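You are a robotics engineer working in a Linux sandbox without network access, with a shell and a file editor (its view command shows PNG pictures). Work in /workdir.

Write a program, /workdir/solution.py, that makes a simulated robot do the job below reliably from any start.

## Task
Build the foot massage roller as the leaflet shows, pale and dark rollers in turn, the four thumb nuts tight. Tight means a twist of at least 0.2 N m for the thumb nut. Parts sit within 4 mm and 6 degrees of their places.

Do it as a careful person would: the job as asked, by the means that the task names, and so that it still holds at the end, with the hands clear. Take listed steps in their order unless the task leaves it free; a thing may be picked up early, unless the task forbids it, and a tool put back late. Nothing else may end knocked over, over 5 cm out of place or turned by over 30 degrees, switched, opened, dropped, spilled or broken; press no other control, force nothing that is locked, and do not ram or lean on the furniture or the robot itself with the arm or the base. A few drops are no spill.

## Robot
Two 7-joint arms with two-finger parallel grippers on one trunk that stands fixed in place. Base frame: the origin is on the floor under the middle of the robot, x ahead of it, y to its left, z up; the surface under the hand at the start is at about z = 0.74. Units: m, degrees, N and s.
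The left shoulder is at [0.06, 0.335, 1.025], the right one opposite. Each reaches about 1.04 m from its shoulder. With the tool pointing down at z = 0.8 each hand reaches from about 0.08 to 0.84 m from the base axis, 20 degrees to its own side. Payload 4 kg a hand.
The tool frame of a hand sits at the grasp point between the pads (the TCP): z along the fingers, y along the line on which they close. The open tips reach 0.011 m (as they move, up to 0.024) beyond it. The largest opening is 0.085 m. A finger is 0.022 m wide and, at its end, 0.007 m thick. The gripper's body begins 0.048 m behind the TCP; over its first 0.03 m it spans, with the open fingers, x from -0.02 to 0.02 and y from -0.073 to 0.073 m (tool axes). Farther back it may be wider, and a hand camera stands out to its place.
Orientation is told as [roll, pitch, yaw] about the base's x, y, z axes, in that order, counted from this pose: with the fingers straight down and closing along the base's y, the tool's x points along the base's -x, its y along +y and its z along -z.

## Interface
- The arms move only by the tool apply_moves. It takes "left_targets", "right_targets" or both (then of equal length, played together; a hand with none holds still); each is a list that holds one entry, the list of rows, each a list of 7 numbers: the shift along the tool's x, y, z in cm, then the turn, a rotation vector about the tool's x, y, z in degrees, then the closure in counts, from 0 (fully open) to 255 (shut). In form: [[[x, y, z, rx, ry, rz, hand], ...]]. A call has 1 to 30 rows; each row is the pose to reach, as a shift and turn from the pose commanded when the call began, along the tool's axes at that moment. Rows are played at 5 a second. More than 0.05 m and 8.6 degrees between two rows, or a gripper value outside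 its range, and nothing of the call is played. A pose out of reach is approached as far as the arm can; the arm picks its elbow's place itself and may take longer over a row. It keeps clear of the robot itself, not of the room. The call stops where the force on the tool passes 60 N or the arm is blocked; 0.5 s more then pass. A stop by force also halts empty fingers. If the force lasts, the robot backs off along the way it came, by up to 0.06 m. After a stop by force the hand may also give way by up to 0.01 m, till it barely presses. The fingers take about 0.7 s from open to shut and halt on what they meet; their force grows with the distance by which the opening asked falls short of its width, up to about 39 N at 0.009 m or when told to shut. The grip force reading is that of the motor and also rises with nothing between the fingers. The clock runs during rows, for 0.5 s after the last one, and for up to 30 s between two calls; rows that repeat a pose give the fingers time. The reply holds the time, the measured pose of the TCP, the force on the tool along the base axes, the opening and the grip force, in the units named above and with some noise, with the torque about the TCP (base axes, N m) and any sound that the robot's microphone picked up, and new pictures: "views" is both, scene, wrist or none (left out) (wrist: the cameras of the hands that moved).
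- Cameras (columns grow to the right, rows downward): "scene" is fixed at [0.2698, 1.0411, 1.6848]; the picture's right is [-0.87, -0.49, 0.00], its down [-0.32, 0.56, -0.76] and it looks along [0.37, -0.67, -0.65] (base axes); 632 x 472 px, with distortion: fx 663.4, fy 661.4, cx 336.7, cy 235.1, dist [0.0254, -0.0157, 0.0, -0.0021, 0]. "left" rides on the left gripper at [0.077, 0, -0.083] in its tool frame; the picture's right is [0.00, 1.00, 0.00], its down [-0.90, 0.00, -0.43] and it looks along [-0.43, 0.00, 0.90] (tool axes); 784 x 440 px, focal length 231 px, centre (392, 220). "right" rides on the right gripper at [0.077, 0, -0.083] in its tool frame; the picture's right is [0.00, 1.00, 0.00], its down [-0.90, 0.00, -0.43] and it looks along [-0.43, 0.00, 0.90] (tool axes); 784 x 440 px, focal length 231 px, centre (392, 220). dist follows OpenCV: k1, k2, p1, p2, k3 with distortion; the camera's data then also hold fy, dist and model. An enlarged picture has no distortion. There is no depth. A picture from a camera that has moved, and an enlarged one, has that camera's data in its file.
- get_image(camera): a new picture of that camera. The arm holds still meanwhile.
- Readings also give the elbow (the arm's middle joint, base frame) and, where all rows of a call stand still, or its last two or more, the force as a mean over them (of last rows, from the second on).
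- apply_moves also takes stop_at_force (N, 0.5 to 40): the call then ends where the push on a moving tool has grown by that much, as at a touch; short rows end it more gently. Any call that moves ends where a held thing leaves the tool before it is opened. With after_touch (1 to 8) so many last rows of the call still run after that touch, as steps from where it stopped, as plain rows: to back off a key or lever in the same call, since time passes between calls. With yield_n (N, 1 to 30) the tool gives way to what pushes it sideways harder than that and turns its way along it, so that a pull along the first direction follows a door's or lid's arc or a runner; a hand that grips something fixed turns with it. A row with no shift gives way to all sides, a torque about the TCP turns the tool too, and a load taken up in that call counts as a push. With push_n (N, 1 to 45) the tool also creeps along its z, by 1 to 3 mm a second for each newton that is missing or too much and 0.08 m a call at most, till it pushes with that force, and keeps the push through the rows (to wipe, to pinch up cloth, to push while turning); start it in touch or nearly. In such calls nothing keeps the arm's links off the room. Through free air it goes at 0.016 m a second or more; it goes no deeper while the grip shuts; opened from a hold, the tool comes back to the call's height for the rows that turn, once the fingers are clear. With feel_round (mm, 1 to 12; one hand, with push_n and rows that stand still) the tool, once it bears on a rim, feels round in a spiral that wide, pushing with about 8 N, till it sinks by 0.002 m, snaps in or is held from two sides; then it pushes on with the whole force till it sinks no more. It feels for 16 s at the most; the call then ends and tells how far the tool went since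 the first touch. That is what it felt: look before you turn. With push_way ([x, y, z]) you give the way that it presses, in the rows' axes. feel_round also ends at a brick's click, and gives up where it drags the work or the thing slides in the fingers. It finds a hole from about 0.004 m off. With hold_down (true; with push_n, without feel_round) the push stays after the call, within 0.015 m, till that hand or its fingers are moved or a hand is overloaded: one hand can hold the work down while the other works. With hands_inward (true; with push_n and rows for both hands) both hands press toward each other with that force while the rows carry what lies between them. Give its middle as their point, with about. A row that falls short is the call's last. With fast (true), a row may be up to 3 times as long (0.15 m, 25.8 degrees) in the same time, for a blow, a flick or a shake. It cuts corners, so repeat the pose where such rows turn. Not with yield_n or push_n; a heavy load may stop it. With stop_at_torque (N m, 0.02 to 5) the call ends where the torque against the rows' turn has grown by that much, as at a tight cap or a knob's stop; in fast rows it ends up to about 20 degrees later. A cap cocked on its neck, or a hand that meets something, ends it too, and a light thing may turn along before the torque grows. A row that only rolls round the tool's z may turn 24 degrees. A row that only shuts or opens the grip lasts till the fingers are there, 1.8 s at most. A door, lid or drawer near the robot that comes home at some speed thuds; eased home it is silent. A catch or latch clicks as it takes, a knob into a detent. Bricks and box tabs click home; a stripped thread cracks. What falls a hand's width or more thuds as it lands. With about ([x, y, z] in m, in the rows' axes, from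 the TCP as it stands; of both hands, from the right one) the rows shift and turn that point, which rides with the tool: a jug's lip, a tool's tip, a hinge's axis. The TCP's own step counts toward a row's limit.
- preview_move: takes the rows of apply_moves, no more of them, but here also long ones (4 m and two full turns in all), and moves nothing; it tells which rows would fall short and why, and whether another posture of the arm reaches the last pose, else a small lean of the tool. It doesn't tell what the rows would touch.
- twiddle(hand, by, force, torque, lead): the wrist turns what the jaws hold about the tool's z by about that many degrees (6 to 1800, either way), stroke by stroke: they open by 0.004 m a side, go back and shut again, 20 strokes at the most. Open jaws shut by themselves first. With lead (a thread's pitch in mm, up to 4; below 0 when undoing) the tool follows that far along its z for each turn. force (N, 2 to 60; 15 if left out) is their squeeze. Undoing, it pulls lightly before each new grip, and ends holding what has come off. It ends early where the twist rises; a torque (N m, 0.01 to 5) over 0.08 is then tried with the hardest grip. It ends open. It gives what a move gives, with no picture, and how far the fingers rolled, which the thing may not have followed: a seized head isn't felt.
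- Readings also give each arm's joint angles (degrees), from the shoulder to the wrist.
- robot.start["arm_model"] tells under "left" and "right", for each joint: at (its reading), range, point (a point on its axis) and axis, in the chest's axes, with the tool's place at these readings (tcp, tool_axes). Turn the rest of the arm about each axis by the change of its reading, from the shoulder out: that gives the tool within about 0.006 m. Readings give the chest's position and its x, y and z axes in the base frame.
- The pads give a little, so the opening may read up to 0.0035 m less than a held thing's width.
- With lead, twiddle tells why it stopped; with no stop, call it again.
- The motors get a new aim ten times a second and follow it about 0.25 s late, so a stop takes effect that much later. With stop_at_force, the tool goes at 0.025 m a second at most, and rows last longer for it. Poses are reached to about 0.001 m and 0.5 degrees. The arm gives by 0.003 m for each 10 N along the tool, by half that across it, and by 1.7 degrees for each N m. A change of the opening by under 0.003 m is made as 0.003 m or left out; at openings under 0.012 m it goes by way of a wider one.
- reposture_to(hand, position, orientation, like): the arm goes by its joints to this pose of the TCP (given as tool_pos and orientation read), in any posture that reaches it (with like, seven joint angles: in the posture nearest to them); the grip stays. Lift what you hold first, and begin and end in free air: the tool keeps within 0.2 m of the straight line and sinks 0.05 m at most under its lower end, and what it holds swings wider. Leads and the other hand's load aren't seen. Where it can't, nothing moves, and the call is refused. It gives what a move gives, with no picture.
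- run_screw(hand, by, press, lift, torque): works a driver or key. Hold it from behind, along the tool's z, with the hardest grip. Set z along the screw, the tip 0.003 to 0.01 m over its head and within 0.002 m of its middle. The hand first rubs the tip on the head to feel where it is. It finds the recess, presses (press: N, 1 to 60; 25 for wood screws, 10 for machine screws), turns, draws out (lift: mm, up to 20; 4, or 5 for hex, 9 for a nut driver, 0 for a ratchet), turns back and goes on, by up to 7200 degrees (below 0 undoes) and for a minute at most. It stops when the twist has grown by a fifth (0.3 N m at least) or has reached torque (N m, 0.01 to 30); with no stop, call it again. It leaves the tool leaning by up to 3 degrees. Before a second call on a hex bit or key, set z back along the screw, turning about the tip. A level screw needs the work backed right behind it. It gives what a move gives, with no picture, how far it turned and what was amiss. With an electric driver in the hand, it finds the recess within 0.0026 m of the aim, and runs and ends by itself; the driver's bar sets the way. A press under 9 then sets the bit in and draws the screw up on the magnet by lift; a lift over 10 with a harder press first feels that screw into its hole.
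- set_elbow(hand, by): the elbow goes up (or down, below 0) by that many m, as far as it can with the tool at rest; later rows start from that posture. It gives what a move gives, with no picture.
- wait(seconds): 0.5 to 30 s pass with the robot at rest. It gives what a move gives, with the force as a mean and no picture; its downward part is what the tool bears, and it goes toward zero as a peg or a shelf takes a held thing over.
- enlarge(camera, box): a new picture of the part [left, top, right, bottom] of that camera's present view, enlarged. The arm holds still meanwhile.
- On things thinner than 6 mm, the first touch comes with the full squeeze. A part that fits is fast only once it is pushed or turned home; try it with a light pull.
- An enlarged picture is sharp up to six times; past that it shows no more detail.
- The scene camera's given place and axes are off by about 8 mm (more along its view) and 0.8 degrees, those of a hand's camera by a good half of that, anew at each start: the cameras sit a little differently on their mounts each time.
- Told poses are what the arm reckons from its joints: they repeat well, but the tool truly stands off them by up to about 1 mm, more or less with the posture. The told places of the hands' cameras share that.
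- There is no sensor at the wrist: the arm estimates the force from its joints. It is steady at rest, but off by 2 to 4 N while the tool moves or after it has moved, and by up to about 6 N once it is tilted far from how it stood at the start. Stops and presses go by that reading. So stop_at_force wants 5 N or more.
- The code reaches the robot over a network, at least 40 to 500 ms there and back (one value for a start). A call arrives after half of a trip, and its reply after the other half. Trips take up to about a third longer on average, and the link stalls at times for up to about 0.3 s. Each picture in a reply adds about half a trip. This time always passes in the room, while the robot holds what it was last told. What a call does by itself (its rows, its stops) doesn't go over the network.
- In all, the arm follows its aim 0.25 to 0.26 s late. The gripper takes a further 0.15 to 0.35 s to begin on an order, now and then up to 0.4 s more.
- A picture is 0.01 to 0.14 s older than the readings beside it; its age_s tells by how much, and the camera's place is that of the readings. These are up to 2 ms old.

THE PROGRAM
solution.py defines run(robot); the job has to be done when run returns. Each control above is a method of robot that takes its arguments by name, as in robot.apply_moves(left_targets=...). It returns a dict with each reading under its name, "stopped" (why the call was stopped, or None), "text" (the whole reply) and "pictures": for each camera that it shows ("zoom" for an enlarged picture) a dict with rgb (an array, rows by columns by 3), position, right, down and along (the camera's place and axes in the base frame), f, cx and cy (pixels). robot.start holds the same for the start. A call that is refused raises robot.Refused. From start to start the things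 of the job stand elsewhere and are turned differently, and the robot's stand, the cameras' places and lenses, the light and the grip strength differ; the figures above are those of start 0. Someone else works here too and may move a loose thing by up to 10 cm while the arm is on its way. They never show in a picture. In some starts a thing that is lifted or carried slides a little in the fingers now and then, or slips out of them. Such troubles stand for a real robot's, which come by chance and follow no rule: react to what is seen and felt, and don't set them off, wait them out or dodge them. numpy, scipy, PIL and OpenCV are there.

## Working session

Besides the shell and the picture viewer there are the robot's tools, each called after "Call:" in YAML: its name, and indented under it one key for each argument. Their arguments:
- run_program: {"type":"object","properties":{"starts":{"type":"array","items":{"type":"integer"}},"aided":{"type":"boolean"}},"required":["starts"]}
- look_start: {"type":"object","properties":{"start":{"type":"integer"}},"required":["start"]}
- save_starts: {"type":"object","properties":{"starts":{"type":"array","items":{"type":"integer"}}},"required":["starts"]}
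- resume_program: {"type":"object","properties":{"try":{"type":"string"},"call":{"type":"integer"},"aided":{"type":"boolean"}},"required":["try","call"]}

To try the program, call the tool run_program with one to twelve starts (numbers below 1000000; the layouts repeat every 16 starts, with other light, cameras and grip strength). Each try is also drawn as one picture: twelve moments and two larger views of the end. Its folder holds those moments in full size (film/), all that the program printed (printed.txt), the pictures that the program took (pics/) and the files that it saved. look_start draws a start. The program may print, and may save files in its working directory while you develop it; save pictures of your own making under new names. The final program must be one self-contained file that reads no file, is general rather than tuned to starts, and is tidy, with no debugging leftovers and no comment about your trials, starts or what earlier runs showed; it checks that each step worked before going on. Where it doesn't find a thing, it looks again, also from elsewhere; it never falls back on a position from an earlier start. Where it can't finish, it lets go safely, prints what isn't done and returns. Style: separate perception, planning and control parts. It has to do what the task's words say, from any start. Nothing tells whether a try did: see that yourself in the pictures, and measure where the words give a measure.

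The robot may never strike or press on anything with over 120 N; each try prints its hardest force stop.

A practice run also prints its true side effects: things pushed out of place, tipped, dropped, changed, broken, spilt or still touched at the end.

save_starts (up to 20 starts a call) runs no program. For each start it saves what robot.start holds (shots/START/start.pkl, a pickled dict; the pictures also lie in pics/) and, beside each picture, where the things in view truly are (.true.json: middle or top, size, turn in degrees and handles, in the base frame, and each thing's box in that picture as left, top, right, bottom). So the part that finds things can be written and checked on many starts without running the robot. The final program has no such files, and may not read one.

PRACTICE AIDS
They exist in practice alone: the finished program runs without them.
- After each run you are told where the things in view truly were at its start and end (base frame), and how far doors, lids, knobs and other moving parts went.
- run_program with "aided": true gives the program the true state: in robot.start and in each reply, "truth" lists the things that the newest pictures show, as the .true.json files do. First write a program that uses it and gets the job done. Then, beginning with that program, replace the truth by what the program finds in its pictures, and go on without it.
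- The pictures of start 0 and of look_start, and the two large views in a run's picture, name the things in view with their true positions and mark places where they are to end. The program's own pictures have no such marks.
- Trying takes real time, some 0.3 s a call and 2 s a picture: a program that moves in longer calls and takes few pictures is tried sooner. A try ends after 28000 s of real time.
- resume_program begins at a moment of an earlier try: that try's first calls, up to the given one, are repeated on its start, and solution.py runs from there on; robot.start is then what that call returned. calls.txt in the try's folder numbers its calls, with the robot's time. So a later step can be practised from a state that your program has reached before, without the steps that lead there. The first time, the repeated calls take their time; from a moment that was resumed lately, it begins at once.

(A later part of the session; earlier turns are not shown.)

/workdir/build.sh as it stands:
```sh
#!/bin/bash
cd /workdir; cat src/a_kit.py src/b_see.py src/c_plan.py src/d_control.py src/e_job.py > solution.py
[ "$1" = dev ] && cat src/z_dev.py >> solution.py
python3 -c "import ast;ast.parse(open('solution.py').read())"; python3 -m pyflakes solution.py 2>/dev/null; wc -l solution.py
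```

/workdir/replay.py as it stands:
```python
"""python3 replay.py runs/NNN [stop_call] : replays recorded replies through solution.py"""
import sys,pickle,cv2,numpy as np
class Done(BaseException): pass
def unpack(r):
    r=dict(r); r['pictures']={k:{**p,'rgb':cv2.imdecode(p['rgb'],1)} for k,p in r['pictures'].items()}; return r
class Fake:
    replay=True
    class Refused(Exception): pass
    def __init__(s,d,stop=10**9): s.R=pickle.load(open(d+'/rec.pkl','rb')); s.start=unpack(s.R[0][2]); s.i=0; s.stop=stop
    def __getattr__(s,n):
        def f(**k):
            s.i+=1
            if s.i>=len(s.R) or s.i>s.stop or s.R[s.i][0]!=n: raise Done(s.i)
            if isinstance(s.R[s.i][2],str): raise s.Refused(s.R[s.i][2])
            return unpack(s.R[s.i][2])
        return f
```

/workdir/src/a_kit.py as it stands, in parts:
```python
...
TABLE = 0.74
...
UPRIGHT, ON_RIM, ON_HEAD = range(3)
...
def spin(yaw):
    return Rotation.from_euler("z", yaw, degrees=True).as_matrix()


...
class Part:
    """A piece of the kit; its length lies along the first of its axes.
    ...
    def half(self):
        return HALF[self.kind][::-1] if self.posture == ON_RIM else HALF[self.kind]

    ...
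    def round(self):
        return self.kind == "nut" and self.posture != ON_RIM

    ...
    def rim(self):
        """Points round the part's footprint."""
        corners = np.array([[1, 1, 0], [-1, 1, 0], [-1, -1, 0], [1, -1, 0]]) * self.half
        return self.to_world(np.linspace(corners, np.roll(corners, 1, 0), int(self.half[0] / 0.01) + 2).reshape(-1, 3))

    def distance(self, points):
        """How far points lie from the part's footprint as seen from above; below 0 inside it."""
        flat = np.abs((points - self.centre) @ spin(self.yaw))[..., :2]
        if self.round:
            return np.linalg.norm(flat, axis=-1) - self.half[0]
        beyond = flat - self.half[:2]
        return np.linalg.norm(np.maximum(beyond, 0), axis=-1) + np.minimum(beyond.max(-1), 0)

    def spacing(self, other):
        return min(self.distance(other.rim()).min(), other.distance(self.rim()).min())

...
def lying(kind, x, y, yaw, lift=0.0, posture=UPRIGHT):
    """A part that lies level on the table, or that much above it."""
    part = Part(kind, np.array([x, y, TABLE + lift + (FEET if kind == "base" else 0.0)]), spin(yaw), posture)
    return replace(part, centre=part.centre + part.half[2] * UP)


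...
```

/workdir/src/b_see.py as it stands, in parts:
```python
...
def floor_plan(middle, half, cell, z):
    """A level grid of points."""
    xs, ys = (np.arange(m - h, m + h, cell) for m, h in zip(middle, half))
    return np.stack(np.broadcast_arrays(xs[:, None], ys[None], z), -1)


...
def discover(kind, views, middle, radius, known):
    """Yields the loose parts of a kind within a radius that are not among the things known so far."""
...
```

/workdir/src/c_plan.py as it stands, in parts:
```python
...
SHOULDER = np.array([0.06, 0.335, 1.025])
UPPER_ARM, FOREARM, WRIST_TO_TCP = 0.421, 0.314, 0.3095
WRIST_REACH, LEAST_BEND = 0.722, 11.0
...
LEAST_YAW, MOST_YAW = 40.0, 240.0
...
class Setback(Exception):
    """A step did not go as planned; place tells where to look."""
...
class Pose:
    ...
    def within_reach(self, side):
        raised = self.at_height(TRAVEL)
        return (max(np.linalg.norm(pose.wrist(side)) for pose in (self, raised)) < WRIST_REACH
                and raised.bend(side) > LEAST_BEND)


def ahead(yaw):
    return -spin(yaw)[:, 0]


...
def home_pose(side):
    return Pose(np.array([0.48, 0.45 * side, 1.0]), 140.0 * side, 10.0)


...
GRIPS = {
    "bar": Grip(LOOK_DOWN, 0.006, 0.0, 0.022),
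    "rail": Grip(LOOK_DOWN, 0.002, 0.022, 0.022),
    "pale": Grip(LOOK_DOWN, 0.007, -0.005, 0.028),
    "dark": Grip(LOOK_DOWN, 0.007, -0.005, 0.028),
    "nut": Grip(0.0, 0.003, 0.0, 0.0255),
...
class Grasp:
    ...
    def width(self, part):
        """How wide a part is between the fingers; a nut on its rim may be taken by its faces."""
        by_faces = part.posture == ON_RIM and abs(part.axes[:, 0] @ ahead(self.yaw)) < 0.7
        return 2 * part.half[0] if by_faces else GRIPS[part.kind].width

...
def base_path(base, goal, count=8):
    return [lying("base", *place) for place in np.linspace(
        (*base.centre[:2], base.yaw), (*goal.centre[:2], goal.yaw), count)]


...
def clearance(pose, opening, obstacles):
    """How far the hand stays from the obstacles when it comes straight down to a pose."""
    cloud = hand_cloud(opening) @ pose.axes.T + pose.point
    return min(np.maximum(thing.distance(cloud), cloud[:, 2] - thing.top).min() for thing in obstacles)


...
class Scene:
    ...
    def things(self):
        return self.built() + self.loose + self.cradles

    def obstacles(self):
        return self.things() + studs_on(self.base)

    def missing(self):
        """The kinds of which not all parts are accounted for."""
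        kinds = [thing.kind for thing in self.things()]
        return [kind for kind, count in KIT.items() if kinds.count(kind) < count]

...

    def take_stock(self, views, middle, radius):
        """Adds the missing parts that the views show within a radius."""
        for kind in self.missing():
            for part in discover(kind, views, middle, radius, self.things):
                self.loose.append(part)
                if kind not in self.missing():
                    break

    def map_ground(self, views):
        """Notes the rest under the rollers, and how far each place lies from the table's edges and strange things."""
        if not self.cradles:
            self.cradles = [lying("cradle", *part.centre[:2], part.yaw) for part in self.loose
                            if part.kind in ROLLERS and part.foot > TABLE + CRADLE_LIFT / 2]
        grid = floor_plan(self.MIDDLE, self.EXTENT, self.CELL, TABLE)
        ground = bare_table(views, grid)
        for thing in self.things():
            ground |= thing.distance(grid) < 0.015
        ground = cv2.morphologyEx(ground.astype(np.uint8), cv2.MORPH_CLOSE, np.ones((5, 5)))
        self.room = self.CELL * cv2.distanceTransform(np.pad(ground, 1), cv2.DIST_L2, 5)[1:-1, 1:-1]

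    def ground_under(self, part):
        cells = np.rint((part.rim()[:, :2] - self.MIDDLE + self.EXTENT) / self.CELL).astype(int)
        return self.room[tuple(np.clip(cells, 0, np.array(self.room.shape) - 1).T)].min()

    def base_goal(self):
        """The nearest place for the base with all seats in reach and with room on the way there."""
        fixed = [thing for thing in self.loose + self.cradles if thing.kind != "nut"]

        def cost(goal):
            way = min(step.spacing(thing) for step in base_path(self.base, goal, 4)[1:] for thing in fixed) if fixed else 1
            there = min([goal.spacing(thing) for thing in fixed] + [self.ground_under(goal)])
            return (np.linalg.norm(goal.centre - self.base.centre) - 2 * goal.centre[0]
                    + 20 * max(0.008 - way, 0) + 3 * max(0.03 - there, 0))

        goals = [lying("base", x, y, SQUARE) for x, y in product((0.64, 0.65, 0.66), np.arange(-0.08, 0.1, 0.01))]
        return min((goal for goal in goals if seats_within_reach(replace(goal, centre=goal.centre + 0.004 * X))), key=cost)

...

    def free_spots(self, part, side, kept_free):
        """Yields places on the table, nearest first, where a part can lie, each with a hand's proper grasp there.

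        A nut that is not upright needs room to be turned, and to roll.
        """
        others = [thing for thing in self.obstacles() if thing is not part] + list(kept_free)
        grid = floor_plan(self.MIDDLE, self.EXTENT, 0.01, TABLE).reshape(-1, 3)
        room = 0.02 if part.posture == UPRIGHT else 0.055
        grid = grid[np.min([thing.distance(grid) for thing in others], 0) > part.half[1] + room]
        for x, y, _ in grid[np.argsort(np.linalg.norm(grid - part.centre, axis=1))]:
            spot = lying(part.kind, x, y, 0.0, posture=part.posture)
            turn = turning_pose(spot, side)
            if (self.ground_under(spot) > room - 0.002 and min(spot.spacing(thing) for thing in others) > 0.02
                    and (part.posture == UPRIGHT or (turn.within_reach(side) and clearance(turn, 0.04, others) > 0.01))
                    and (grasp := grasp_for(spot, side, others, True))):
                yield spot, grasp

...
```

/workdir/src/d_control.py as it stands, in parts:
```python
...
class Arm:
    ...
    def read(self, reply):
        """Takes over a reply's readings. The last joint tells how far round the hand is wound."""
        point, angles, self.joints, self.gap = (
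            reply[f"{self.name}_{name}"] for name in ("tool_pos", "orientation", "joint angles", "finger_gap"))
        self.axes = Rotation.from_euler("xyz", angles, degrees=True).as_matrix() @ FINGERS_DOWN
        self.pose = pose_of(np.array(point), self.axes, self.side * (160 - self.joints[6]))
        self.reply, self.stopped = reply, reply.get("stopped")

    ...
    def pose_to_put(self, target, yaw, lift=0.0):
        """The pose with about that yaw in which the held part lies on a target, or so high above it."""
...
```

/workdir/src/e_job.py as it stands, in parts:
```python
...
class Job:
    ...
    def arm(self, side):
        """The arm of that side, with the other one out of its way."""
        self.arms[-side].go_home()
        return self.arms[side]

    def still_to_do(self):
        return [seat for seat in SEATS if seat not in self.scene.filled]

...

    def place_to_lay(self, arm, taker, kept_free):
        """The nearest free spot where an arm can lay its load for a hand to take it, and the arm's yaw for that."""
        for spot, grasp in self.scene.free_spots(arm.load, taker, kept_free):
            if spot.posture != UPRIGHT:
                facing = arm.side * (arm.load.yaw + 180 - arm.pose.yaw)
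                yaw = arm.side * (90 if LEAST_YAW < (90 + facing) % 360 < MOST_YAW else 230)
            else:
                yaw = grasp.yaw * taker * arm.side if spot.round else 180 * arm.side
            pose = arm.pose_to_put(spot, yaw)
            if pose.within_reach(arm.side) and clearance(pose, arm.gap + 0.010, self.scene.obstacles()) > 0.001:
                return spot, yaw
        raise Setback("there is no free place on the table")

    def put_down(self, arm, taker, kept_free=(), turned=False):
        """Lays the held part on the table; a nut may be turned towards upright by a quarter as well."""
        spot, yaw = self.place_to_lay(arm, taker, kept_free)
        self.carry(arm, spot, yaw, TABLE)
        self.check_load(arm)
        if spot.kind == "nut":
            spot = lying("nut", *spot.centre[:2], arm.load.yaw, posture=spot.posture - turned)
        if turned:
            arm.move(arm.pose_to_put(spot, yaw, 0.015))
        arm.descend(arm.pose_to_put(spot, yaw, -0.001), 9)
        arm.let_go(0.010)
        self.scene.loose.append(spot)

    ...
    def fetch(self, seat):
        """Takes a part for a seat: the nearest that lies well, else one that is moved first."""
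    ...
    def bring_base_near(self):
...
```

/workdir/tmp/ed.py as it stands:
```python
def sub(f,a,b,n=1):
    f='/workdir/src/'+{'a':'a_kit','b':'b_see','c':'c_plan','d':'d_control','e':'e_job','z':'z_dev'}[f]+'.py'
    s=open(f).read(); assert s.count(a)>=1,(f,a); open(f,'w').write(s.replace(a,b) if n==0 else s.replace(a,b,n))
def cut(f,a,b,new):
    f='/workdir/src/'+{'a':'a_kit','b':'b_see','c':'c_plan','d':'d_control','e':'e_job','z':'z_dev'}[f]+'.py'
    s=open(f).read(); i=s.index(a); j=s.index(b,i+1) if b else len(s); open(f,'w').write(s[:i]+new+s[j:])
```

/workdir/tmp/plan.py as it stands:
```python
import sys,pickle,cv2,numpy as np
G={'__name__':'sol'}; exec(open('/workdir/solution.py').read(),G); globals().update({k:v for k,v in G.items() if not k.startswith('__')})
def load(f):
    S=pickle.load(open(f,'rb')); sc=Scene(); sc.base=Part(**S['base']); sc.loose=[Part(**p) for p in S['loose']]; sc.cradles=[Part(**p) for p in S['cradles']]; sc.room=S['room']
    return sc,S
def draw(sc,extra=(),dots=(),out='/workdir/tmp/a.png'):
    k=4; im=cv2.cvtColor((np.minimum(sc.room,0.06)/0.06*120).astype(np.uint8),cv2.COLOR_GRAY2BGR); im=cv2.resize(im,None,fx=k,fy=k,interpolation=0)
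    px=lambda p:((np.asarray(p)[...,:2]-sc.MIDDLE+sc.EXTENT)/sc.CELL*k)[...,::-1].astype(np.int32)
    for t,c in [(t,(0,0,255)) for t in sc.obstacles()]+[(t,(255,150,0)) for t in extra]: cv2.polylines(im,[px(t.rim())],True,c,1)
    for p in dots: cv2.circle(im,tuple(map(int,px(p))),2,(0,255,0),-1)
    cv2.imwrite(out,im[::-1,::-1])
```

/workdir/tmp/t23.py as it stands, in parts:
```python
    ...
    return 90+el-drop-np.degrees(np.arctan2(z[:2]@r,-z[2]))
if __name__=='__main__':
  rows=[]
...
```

View /workdir/tmp/a.png

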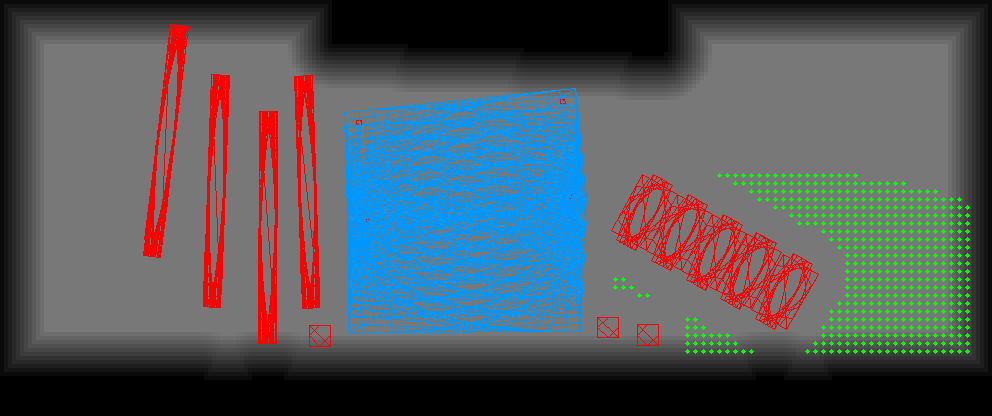

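```bash
cd /workdir && ls runs | tr '\n' ' ' | cut -c1-1500; cat > tmp/t29.py <<'EOF'
import glob,re,sys
for run in sorted(glob.glob('runs/*')):
    try: L=open(run+'/log.txt').read().split('\n')
    except: continue
    for i,l in enumerate(L):
        if 'recover' in l and 'slipped' in l:
            p=[x for x in L[:i] if re.search(r' pick \w+\[',x)]
            nxt=[x for x in L[i:] if re.search(r' pick \w+\[',x)]
            f=lambda x:re.sub(r'\s+',' ',x[:x.index('Grasp')])
            print(run[5:],f(p[-1]) if p else '', '|',l.split(' recover')[0],'|',f(nxt[0]) if nxt else '')
EOF
python3 tmp/t29.py
```

```text
002_start0 003_start0 004_start0 005_start8 006_start8 007_start8 008_start16 008_start19 008_start20 008_start25 008_start26 008_start28 009_start101 009_start102 009_start103 009_start107 009_start109 009_start110 009_start111 009_start96 009_start97 009_start98 010_start112 010_start114 010_start117 010_start123 011_start112 011_start123 012_start128 012_start130 012_start133 012_start139 013_start128 013_start130 013_start133 013_start139 014_start128 015_start145 015_start147 015_start148 015_start150 015_start151 015_start153 016_start148 017_start160 017_start161 017_start162 017_start163 017_start164 017_start165 017_start166 017_start167 018_start167 019_start167 020_start162 021_start162 022_start162 023_start168 023_start169 023_start170 023_start171 023_start172 023_start173 023_start174 023_start175 023_start176 023_start177 024_start169 
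015_start153 #175 t390 pick pale[ 743.3 -285.8 762. ] -2  | #183 t405 | #190 t419 pick pale[ 741.8 -286.8 762. ] -2 
015_start153 #190 t419 pick pale[ 741.8 -286.8 762. ] -2  | #196 t431 | #204 t445 pick pale[ 741.8 -285.7 762. ] -1 
017_start160 #119 t261 pick pale[ 714.8 -170.4 762. ] 22  | #127 t274 | #134 t287 pick pale[ 716.7 -170.4 762. ] 22 
017_start162 #238 t519 pick rail[782.2 382.4 746. ] -1  | #246 t533 | #255 t552 pick rail[789.4 380.9 746. ] -0 
017_start162 #255 t552 pick rail[789.4 380.9 746. ] -0  | #263 t566 | #272 t585 pick rail[794.9 379.8 746. ] 0 
017_start162 #313 t662 pick nut[540. 70. 747.] 0  | #319 t674 | #337 t714 pick nut[528.5 91.5 739.9] 0 
017_start164 #26 t74 pick nut[569.9 60.3 747. ] 0  | #32 t107 | #38 t117 pick nut[569.1 59.2 747. ] 0 
017_start166 #388 t1847 pick nut[550. 0. 747.] 0  | #396 t1860 | #404 t1873 pick nut[548.6 -4.5 747. ] -0 
017_start166 #404 t1873 pick nut[548.6 -4.5 747. ] -0  | #410 t1884 | #417 t1897 pick nut[548.4 -10.8 747. ] 0 
017_start167 #118 t305 pick bar[714.8 316.5 755. ] -0  | #126 t320 | #135 t340 pick bar[714.6 314.4 755. ] 1 
017_start167 #353 t1251 pick nut[550. 60. 747.] 0  | #361 t1266 | #369 t1283 pick nut[532.8 98.9 740.8] 0 
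018_start167  | #0 t0 | #8 t1286 pick nut[550.6 10.2 747. ] -0 
019_start167  | #0 t0 | #8 t1284 pick nut[533.2 99. 747. ] 0 
020_start162  | #0 t0 | #8 t692 pick nut[531.3 87.6 753. ] 115 
021_start162  | #0 t0 | 
022_start162  | #0 t0 | #8 t692 pick nut[531.4 87.5 753. ] 115 
023_start168 #211 t437 pick dark[ 782.7 -378.2 762. ] 7  | #219 t451 | 
023_start174 #51 t144 pick nut[592.1 41.2 747. ] 0  | #60 t160 | #66 t170 pick nut[566.8 34.8 747. ] 0 
023_start174 #66 t170 pick nut[566.8 34.8 747. ] 0  | #75 t191 | #81 t202 pick nut[560.9 37.8 747. ] 0 
023_start174 #261 t583 pick rail[712.9 381.2 746. ] 5  | #270 t600 | #279 t621 pick rail[713.3 362.4 746. ] -2 
023_start175 #116 t275 pick bar[730.3 335.9 755. ] -0  | #124 t290 | #132 t307 pick bar[731. 334.3 755. ] 1 
023_start175 #132 t307 pick bar[731. 334.3 755. ] 1  | #139 t320 | #148 t339 pick bar[731.8 336.5 755. ] 1 
023_start175 #232 t513 pick dark[ 678.7 -301.3 762. ] 30  | #240 t529 | #248 t545 pick dark[ 675.3 -302.9 762. ] 31 
023_start175 #268 t582 pick dark[ 704.2 -344.3 762. ] 31  | #276 t596 | #284 t612 pick dark[ 695.3 -320.3 762. ] 31 
023_start177 #222 t474 pick dark[ 717.4 -333.3 762. ] 24  | #228 t485 | #235 t499 pick dark[ 706.5 -338.2 762. ] 25 
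```

```bash
cd /workdir/tmp && cat > e2.py <<'EOF'
from ed import *
cut('c','    def ground_under(','    def base_goal(','''    def ground_at(self, points):
        """How far points lie from the edges of the open ground."""
        cells = np.rint((points[..., :2] - self.MIDDLE + self.EXTENT) / self.CELL).astype(int)
        return self.room[tuple(np.clip(cells, 0, np.array(self.room.shape) - 1).T)]

    def ground_under(self, part):
        return self.ground_at(part.rim()).min()

''')
cut('c','    def take_stock(','    def map_ground(','''    def take_stock(self, views, middle, radius):
        """Adds the missing parts that the views show within a radius, if they lie on the ground as far as it is known."""
        for kind in self.missing():
            for part in discover(kind, views, middle, radius, self.things):
                if self.room is None or self.ground_at(part.rim()).max() > 0.01:
                    self.loose.append(part)
                if kind not in self.missing():
                    break

''')
cut('c','    def free_spots(','        for x, y, _ in grid[','''    def free_spots(self, part, side, kept_free, giver):
        """Yields places on the table, nearest first, where one hand can lay a part, each with another's proper grasp there.

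        A nut that is not upright needs room to be turned, and to roll.
        """
        others = [thing for thing in self.obstacles() if thing is not part] + list(kept_free)
        grid = floor_plan(self.MIDDLE, self.EXTENT, 0.01, TABLE).reshape(-1, 3)
        room = 0.02 if part.posture == UPRIGHT else 0.055
        reach = WRIST_REACH + WRIST_TO_TCP * np.sin(np.radians(GRIPS[part.kind].pitch))
        grid = grid[(np.min([thing.distance(grid) for thing in others], 0) > part.half[1] + room) & (self.ground_at(grid) > room)
                    & (np.maximum(shoulder_span(grid, side), shoulder_span(grid, giver)) < reach)]
''')
sub('c','''def ahead(yaw):''','''def shoulder_span(points, side):
    """How far points lie from a shoulder as seen from above."""
    return np.linalg.norm((points - SHOULDER * [1, side, 1])[..., :2], axis=-1)


def ahead(yaw):''')
cut('e','    def place_to_lay(','    def put_down(','''    def place_to_lay(self, arm, taker, kept_free):
        """The nearest free spot where an arm can lay its load for a hand, else its own, to take it; and its yaw for that."""
        for side in dict.fromkeys((taker, arm.side)):
            for spot, grasp in self.scene.free_spots(arm.load, side, kept_free, arm.side):
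                if spot.posture != UPRIGHT:
                    facing = arm.side * (arm.load.yaw + 180 - arm.pose.yaw)
                    yaws = [90 if LEAST_YAW < (90 + facing) % 360 < MOST_YAW else 230]
                else:
                    yaws = [grasp.yaw * side, 90, 180] if spot.round else [180]
                for yaw in yaws:
                    pose = arm.pose_to_put(spot, arm.side * yaw)
                    if pose.within_reach(arm.side) and clearance(pose, arm.gap + 0.010, self.scene.obstacles()) > 0.001:
                        return spot, arm.side * yaw
        raise Setback("there is no free place on the table")

''')
EOF
python3 e2.py && cd .. && ./build.sh dev && cat > tmp/t28.py <<'EOF'
from plan import *
import time
sc,S=load('/workdir/tmp/s171.pkl'); load_=Part(**S['load']); kept=[Part(**k) for k in S['kept']]
for side in (-1,1):
    t=time.time(); spots=[s.centre for s,g in sc.free_spots(load_,side,kept,1)]; print(len(spots),time.time()-t,S['taker'], spots[:3])
draw(sc,kept+[load_],spots)
EOF
cd tmp && python3 t28.py
```

```text
1647 solution.py
1 0.08368539810180664 -1 [array([ 0.6, -0.1,  0.7])]
310 18.938069343566895 -1 [array([0.6, 0.4, 0.7]), array([0.6, 0.4, 0.7]), array([0.5, 0.4, 0.7])]
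```

View /workdir/tmp/a.png

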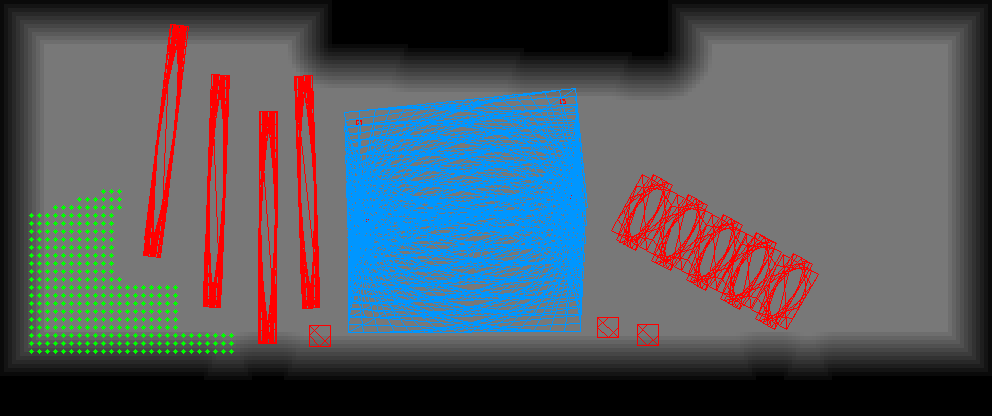

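```bash
cd /workdir && cat > tmp/t30.py <<'EOF'
import glob,re,sys
for run in sorted(glob.glob('runs/*')):
    try: L=open(run+'/log.txt').read().split('\n')
    except: continue
    for i,l in enumerate(L):
        if 'recover' in l and 'slipped' not in l and run[5:8] in ('015','017','023','012','013'):
            p=[x for x in L[:i] if re.search(r' pick \w+\[',x)]
            nxt=[x for x in L[i:] if re.search(r' pick \w+\[',x)]
            f=lambda x:re.sub(r'\s+',' ',x[:x.index('Grasp')])
            print(run[5:],f(p[-1]) if p else '', '|',l[:70],'|',f(nxt[0]) if nxt else '')
EOF
python3 tmp/t30.py | head -60
cat > tmp/t31.py <<'EOF'
"""dumps the scene after the first survey of each run, as the present solution sees it"""
import sys,io,contextlib,glob,os; sys.path.insert(0,'/workdir')
from replay import *
os.makedirs('/workdir/tmp/scenes',exist_ok=True)
for run in sys.argv[1:]:
    G={'__name__':'sol'}; exec(open(f'/workdir/{run}/solution.py').read(),G)
    def g(self):
        sc=self.scene; P=lambda p:p and dict(vars(p))
        pickle.dump(dict(base=P(sc.base),loose=[P(p) for p in sc.loose],cradles=[P(p) for p in sc.cradles],room=sc.room),open(f'/workdir/tmp/scenes/{run[-3:]}.pkl','wb'))
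        raise Done()
    G['Job'].bring_base_near=g
    with contextlib.redirect_stdout(io.StringIO()): G['run'](Fake(run,200))
EOF
(python3 tmp/t31.py runs/023* & python3 tmp/t31.py runs/017* ; wait); ls tmp/scenes
```

```text
015_start145 #265 t553 pick nut[550. 250. 747.] 0  | #284 t763 recover the nut did not come tight: it turns too hard, or th | #291 t780 pick nut[550. 300. 747.] 0 
015_start145 #291 t780 pick nut[550. 300. 747.] 0  | #306 t821 recover the nut does not find its stud | #318 t847 pick nut[749.8 200.2 747. ] -0 
015_start145 #318 t847 pick nut[749.8 200.2 747. ] -0  | #331 t886 recover the nut does not find its stud | #343 t914 pick nut[700.3 250. 747. ] -0 
015_start147 #26 t68 pick nut[565.8 129.1 747. ] 0  | #28 t97 recover the nut part is not where it was | #33 t106 pick nut[574. 194.8 747. ] 0 
015_start147 #217 t450 pick dark[ 700.8 -356.1 762. ] 2  | #238 t488 recover the base is not where it was | #250 t517 pick rail[737.9 372.5 746. ] 2 
015_start147 #217 t450 pick dark[ 700.8 -356.1 762. ] 2  | #244 t503 recover the base is not where it was | #250 t517 pick rail[737.9 372.5 746. ] 2 
015_start147 #250 t517 pick rail[737.9 372.5 746. ] 2  | #269 t548 recover the base is not where it was | 
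015_start148 #327 t1077 pick nut[ 580. -150. 747.] 0  | #352 t1448 recover the nut did not come tight: None | #359 t1463 pick nut[720.3 -95.6 806.1] 0 
015_start150 #267 t546 pick nut[550. 170. 747.] 0  | #280 t752 recover the nut did not come tight: it turns too hard, or th | 
015_start150 #267 t546 pick nut[550. 170. 747.] 0  | #314 t899 recover the base is not to be found | 
015_start150 #267 t546 pick nut[550. 170. 747.] 0  | #344 t1041 recover the base is not to be found | 
015_start151 #35 t108 pick nut[605.9 133.7 747. ] 0  | #38 t114 recover the nut part is not where it was | #43 t123 pick nut[619.7 84.2 747. ] -0 
015_start151 #238 t472 pick rail[741.2 393.6 746. ] 1  | #252 t505 recover the far rail does not sit in its place | #258 t524 pick rail[720.1 27.6 793.4] -91 
015_start153 #37 t110 pick nut[587.7 93.9 747. ] -0  | #40 t114 recover the nut part is not where it was | #45 t124 pick nut[574.5 182.1 747. ] -0 
015_start153 #300 t626 pick nut[550. 180. 747.] 0  | #302 t630 recover the nut part is not where it was | #309 t645 pick nut[551.1 179.6 747. ] -0 
015_start153 #309 t645 pick nut[551.1 179.6 747. ] -0  | #311 t649 recover the nut part is not where it was | #318 t663 pick nut[551.1 179.5 747. ] -0 
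015_start153 #318 t663 pick nut[551.1 179.5 747. ] -0  | #320 t668 recover the nut part is not where it was | #327 t682 pick nut[551.1 179.6 747. ] -0 
017_start160 #194 t380 pick dark[ 771.9 -309.7 762. ] 22  | #197 t387 recover the dark part is not where it was | #204 t399 pick dark[ 771.8 -309.6 762. ] 22 
017_start160 #204 t399 pick dark[ 771.8 -309.6 762. ] 22  | #206 t404 recover the dark part is not where it was | #213 t416 pick dark[ 772.2 -309.6 762. ] 22 
017_start160 #213 t416 pick dark[ 772.2 -309.6 762. ] 22  | #216 t423 recover the dark part is not where it was | #223 t436 pick dark[ 771.6 -309.4 762. ] 22 
017_start161 #247 t512 pick rail[693.3 471.3 746. ] 2  | #249 t517 recover the rail part is not where it was | #257 t534 pick rail[705.1 533.6 746. ] 13 
017_start161 #329 t1083 pick nut[ 720. -120. 747.] 0  | #360 t1477 recover the far right nut does not come tight | #375 t1607 pick nut[ 570. -110. 747.] 0 
017_start162 #337 t714 pick nut[528.5 91.5 739.9] 0  | #338 t718 recover the nut part is not where it was | #344 t732 pick nut[530.2 91.5 744.7] 0 
017_start162 #344 t732 pick nut[530.2 91.5 744.7] 0  | #346 t738 recover the nut part is not where it was | #353 t752 pick nut[530.6 91.1 746.8] 0 
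017_start165 #323 t1183 pick nut[540. 20. 747.] 0  | #324 t1187 recover the nut part is not where it was | #332 t1210 pick nut[529.9 -8.4 747. ] -0 
017_start165 #358 t1476 pick nut[540.6 80.3 747. ] 0  | #389 t2042 recover the near right nut does not come tight | 
017_start166 #345 t1277 pick nut[550. -50. 747.] 0  | #373 t1752 recover the far right nut does not come tight | #388 t1847 pick nut[550. 0. 747.] 0 
017_start167 #58 t153 pick nut[629.8 -66.1 747. ] -0  | #62 t164 recover the nut part is not where it was | #67 t174 pick nut[608.9 10.9 747. ] 0 
017_start167 #307 t708 pick nut[550. 130. 747.] 0  | #337 t1158 recover the far left nut does not come tight | #353 t1251 pick nut[550. 60. 747.] 0 
017_start167 #369 t1283 pick nut[532.8 98.9 740.8] 0  | #381 t1326 recover the fingers have lost the nut | 
017_start167 #369 t1283 pick nut[532.8 98.9 740.8] 0  | #406 t1885 recover the near left nut does not come tight | 
023_start168 #211 t437 pick dark[ 782.7 -378.2 762. ] 7  | #256 t554 recover no dark part is at hand | 
023_start168 #211 t437 pick dark[ 782.7 -378.2 762. ] 7  | #288 t650 recover no dark part is at hand | 
023_start169 #28 t71 pick nut[559.7 40.5 747. ] 0  | #30 t102 recover the nut part is not where it was | #35 t111 pick nut[588. 92.9 747. ] 0 
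023_start170 #266 t543 pick nut[550. 160. 747.] -30  | #366 t1138 recover the far left nut does not come tight | #614 t2671 pick nut[550. 100. 747.] -30 
023_start170 #266 t543 pick nut[550. 160. 747.] -30  | #461 t1735 recover the far left nut does not come tight | #614 t2671 pick nut[550. 100. 747.] -30 
023_start170 #266 t543 pick nut[550. 160. 747.] -30  | #554 t2301 recover the far left nut does not come tight | #614 t2671 pick nut[550. 100. 747.] -30 
023_start171 #36 t105 pick nut[579.2 3.2 747. ] 0  | #40 t114 recover the nut part is not where it was | #46 t127 pick nut[565.8 -77.5 747. ] -0 
023_start171 #71 t173 pick nut[660.8 47.2 747. ] 0  | #77 t184 recover there is no free place on the table | #92 t241 pick nut[659.5 49.9 747. ] 0 
023_start171 #92 t241 pick nut[659.5 49.9 747. ] 0  | #97 t257 recover there is no free place on the table | #112 t317 pick nut[660.2 49.6 747. ] 0 
023_start172 #276 t596 pick nut[550. 130. 747.] -30  | #372 t1197 recover the far left nut does not come tight | 
023_start172 #276 t596 pick nut[550. 130. 747.] -30  | #465 t1729 recover the far left nut does not come tight | 
023_start172 #276 t596 pick nut[550. 130. 747.] -30  | #558 t2299 recover the far left nut does not come tight | 
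023_start173 #38 t104 pick nut[610.5 30.5 747. ] -0  | #41 t108 recover the nut part is not where it was | #46 t116 pick nut[617.3 -67.4 747. ] 0 
023_start174 #325 t732 pick nut[550.8 149.6 747. ] 0  | #424 t1245 recover the far left nut does not come tight | #613 t2530 pick nut[550. 90.1 747. ] 0 
023_start174 #325 t732 pick nut[550.8 149.6 747. ] 0  | #517 t1893 recover the far left nut does not come tight | #613 t2530 pick nut[550. 90.1 747. ] 0 
160.pkl
161.pkl
162.pkl
163.pkl
164.pkl
165.pkl
166.pkl
167.pkl
168.pkl
169.pkl
170.pkl
171.pkl
172.pkl
173.pkl
174.pkl
175.pkl
176.pkl
177.pkl
```

```bash
cd /workdir/tmp && cat > mc.py <<'EOF'
"""planning only: python3 mc.py first last  (seeds; 0 = no trouble)"""
from plan import *
import glob,time,os
class A(Arm):
    def __init__(s,side): s.side=side; s.name='left' if side>0 else 'right'; s.held=None; s.gap=0.04; s.pose=home_pose(side)
    axes=property(lambda s:s.pose.axes)
    def go_home(s): pass
class J(Job):
    def __init__(s,sc,rng): s.scene=sc; s.arms={k:A(k) for k in (1,-1)}; s.rng=rng; s.log=[]; s.n=0; s.when=set() if rng is None else set(rng.integers(0,17,3))
    def disturb(s,part):
        sc=s.scene
        for _ in range(200):
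            r=s.rng.uniform(0.03,0.1); a=s.rng.uniform(0,360)
            q=lying(part.kind,*(part.centre+r*spin(a)[:,0])[:2],part.yaw+s.rng.uniform(-15,15))
            if sc.ground_under(q)>0.012 and min(q.spacing(t) for t in sc.things() if t is not part)>0.01:
                s.log.append(f'MOVED {part.kind}{np.round(q.centre[:2]*1000)}{q.yaw:.0f}'); part.centre,part.axes=q.centre,q.axes; raise Setback('moved')
    def pick(s,part,grasp):
        s.n+=1
        if s.n-1 in s.when: s.disturb(part)
        arm=s.arms[grasp.side]; arm.pose=grasp.pose(part); arm.gap=grasp.width(part)
        if part.round: part.axes=spin(arm.pose.yaw+180)
        elif part.axes[:,0]@ahead(arm.pose.yaw)<0: part.axes=part.axes@spin(180)
        s.scene.loose.remove(part); arm.load=part; s.log.append(f'{arm.name[0]}:{part.kind}')
    def put_down(s,arm,taker,kept_free=(),turned=False):
        spot,yaw=s.place_to_lay(arm,taker,kept_free); s.scene.loose.append(spot); arm.held=None; s.log[-1]+=f'>{np.round(spot.centre[:2]*1000).astype(int)}'
    def draw_base(s,goal):
        sc=s.scene; m=min(st.spacing(t) for st in base_path(sc.base,goal)[1:] for t in sc.loose+sc.cradles); sc.base=goal; s.log.append(f'BASE{np.round(goal.centre[:2]*1000)} gap {m*1000:.0f}')
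    def fill(s,seat):
        s.fetch(seat); arm=s.arms[seat.side]; arm.held=None; s.scene.filled.append(seat); s.log.pop()
if __name__=='__main__':
  for seed in range(int(sys.argv[1]),int(sys.argv[2])+1):
    for f in sorted(glob.glob('scenes/*.pkl')):
        if len(sys.argv)>3 and f[7:10] not in sys.argv[3:]: continue
        sc,S=load(f); j=J(sc,np.random.default_rng([seed,int(f[7:10])]) if seed else None); t=time.time(); bad=None
        while j.still_to_do() and not bad:
            try: j.bring_base_near(); j.fill(j.still_to_do()[0])
            except Setback as e:
                if str(e)!='moved': bad=f'FAIL {j.still_to_do()[0].name}: {e}'
        edge=sc.MIDDLE[0]-sc.EXTENT[0]+sc.CELL*np.argmax(sc.room[:,124]>0)
        print(seed,f[7:10],f'edge {edge:.3f} {time.time()-t:.0f}s',bad or 'ok',*j.log,flush=True)
        if bad: draw(sc,[a.load for a in j.arms.values() if a.held],out=f'/workdir/tmp/f_{seed}_{f[7:10]}.png')
EOF
python3 mc.py 0 0
```

```text
0 160 edge 0.505 1s ok l:nut>[540 150] r:nut>[540  10] l:nut>[540 -40] BASE[650.  50.] gap 17
0 161 edge 0.505 1s ok r:nut>[ 570 -110] r:nut>[ 720 -120] l:nut>[550 250] l:nut>[550 300] BASE[640.  70.] gap 22
0 162 edge 0.505 1s ok r:nut>[540 -50] r:nut>[540  20] l:nut>[540  70] r:nut>[ 670 -130] BASE[650.  50.] gap 22
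0 163 edge 0.505 1s ok l:nut>[540 130] r:nut>[540  30] r:nut>[540 -30] l:nut>[540 180] BASE[650.  50.] gap 22
0 164 edge 0.505 1s ok l:nut>[550  60] r:nut>[550  10] r:nut>[ 580 -150] l:nut>[550 130] BASE[660.  30.] gap 22
0 165 edge 0.505 1s ok l:nut>[540  80] r:nut>[540  20] l:nut>[570 230] l:nut>[540 130] BASE[650.  50.] gap 22
0 166 edge 0.505 1s ok l:nut>[550 130] r:nut>[550   0] l:nut>[550  80] r:nut>[550 -50] BASE[660.  30.] gap 22
0 167 edge 0.505 1s ok l:nut>[550  60] l:nut>[550 130] l:nut>[550  10] r:nut>[550 -70] BASE[660.  30.] gap 22
0 168 edge 0.510 1s ok r:nut>[550 -40] l:nut>[550 160] l:nut>[550  70] r:nut>[ 630 -150] BASE[660.  30.] gap 22
0 169 edge 0.505 1s ok l:nut>[550  40] l:nut>[550  90] r:nut>[550 -70] r:nut>[550 -10] BASE[660.  30.] gap 22
0 170 edge 0.505 1s ok l:nut>[550 160] l:nut>[550 100] r:nut>[550 -10] BASE[660.  30.] gap 22
0 171 edge 0.505 1s ok l:nut>[560 250] r:nut>[ 580 -110] l:nut>[ 540 -150] l:nut>[560 360] BASE[640.  70.] gap 21
0 172 edge 0.505 1s ok l:nut>[550  40] r:nut>[550 -30] l:nut>[550 130] r:nut>[550 -80] BASE[660.  30.] gap 22
0 173 edge 0.510 1s ok l:nut>[550  50] l:nut>[550   0] r:nut>[550 -70] BASE[660.  30.] gap 22
0 174 edge 0.505 1s ok l:nut>[550 150] l:nut>[550  90] l:nut>[550  40] r:nut>[550 -70] BASE[660.  30.] gap 22
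0 175 edge 0.505 1s ok r:nut>[540   0] l:nut>[570 230] r:nut>[ 690 -140] l:nut>[540  80] BASE[650.  50.] gap 22
0 176 edge 0.505 1s ok l:nut>[540 150] r:nut>[540  10] l:nut>[540 -40] BASE[650.  50.] gap 17
0 177 edge 0.505 1s ok r:nut>[ 570 -110] r:nut>[ 720 -120] l:nut>[550 250] l:nut>[550 300] BASE[640.  70.] gap 22
```

```bash
cd /workdir/tmp && (timeout 550 python3 mc.py 1 8 > mc1.txt 2>&1 & timeout 550 python3 mc.py 9 16 > mc2.txt 2>&1; wait); cat mc1.txt mc2.txt | wc -l; cat mc1.txt mc2.txt | grep -v "s ok" | cut -c1-420; echo; cat mc1.txt mc2.txt | grep -E "gap (-|[0-5] )" | cut -c1-300
```

```text
288
11 173 edge 0.510 1s FAIL pale roller in notch 5: the pale part cannot be taken where it lies l:nut>[550  50] l:nut>[550   0] r:nut>[550 -70] BASE[660.  30.] gap 22 MOVED pale[ 779. -139.]27
11 177 edge 0.505 1s FAIL near right nut: the nut part cannot be taken where it lies r:nut>[ 570 -110] r:nut>[ 720 -120] l:nut>[550 250] l:nut>[550 300] BASE[640.  70.] gap 22 MOVED rail[663. 460.]-11 MOVED nut[744. -55.]-0
```

```bash
cd /workdir && ./build.sh dev && echo "ATTEMPTS=5" >> solution.py
```

```text
1647 solution.py
```

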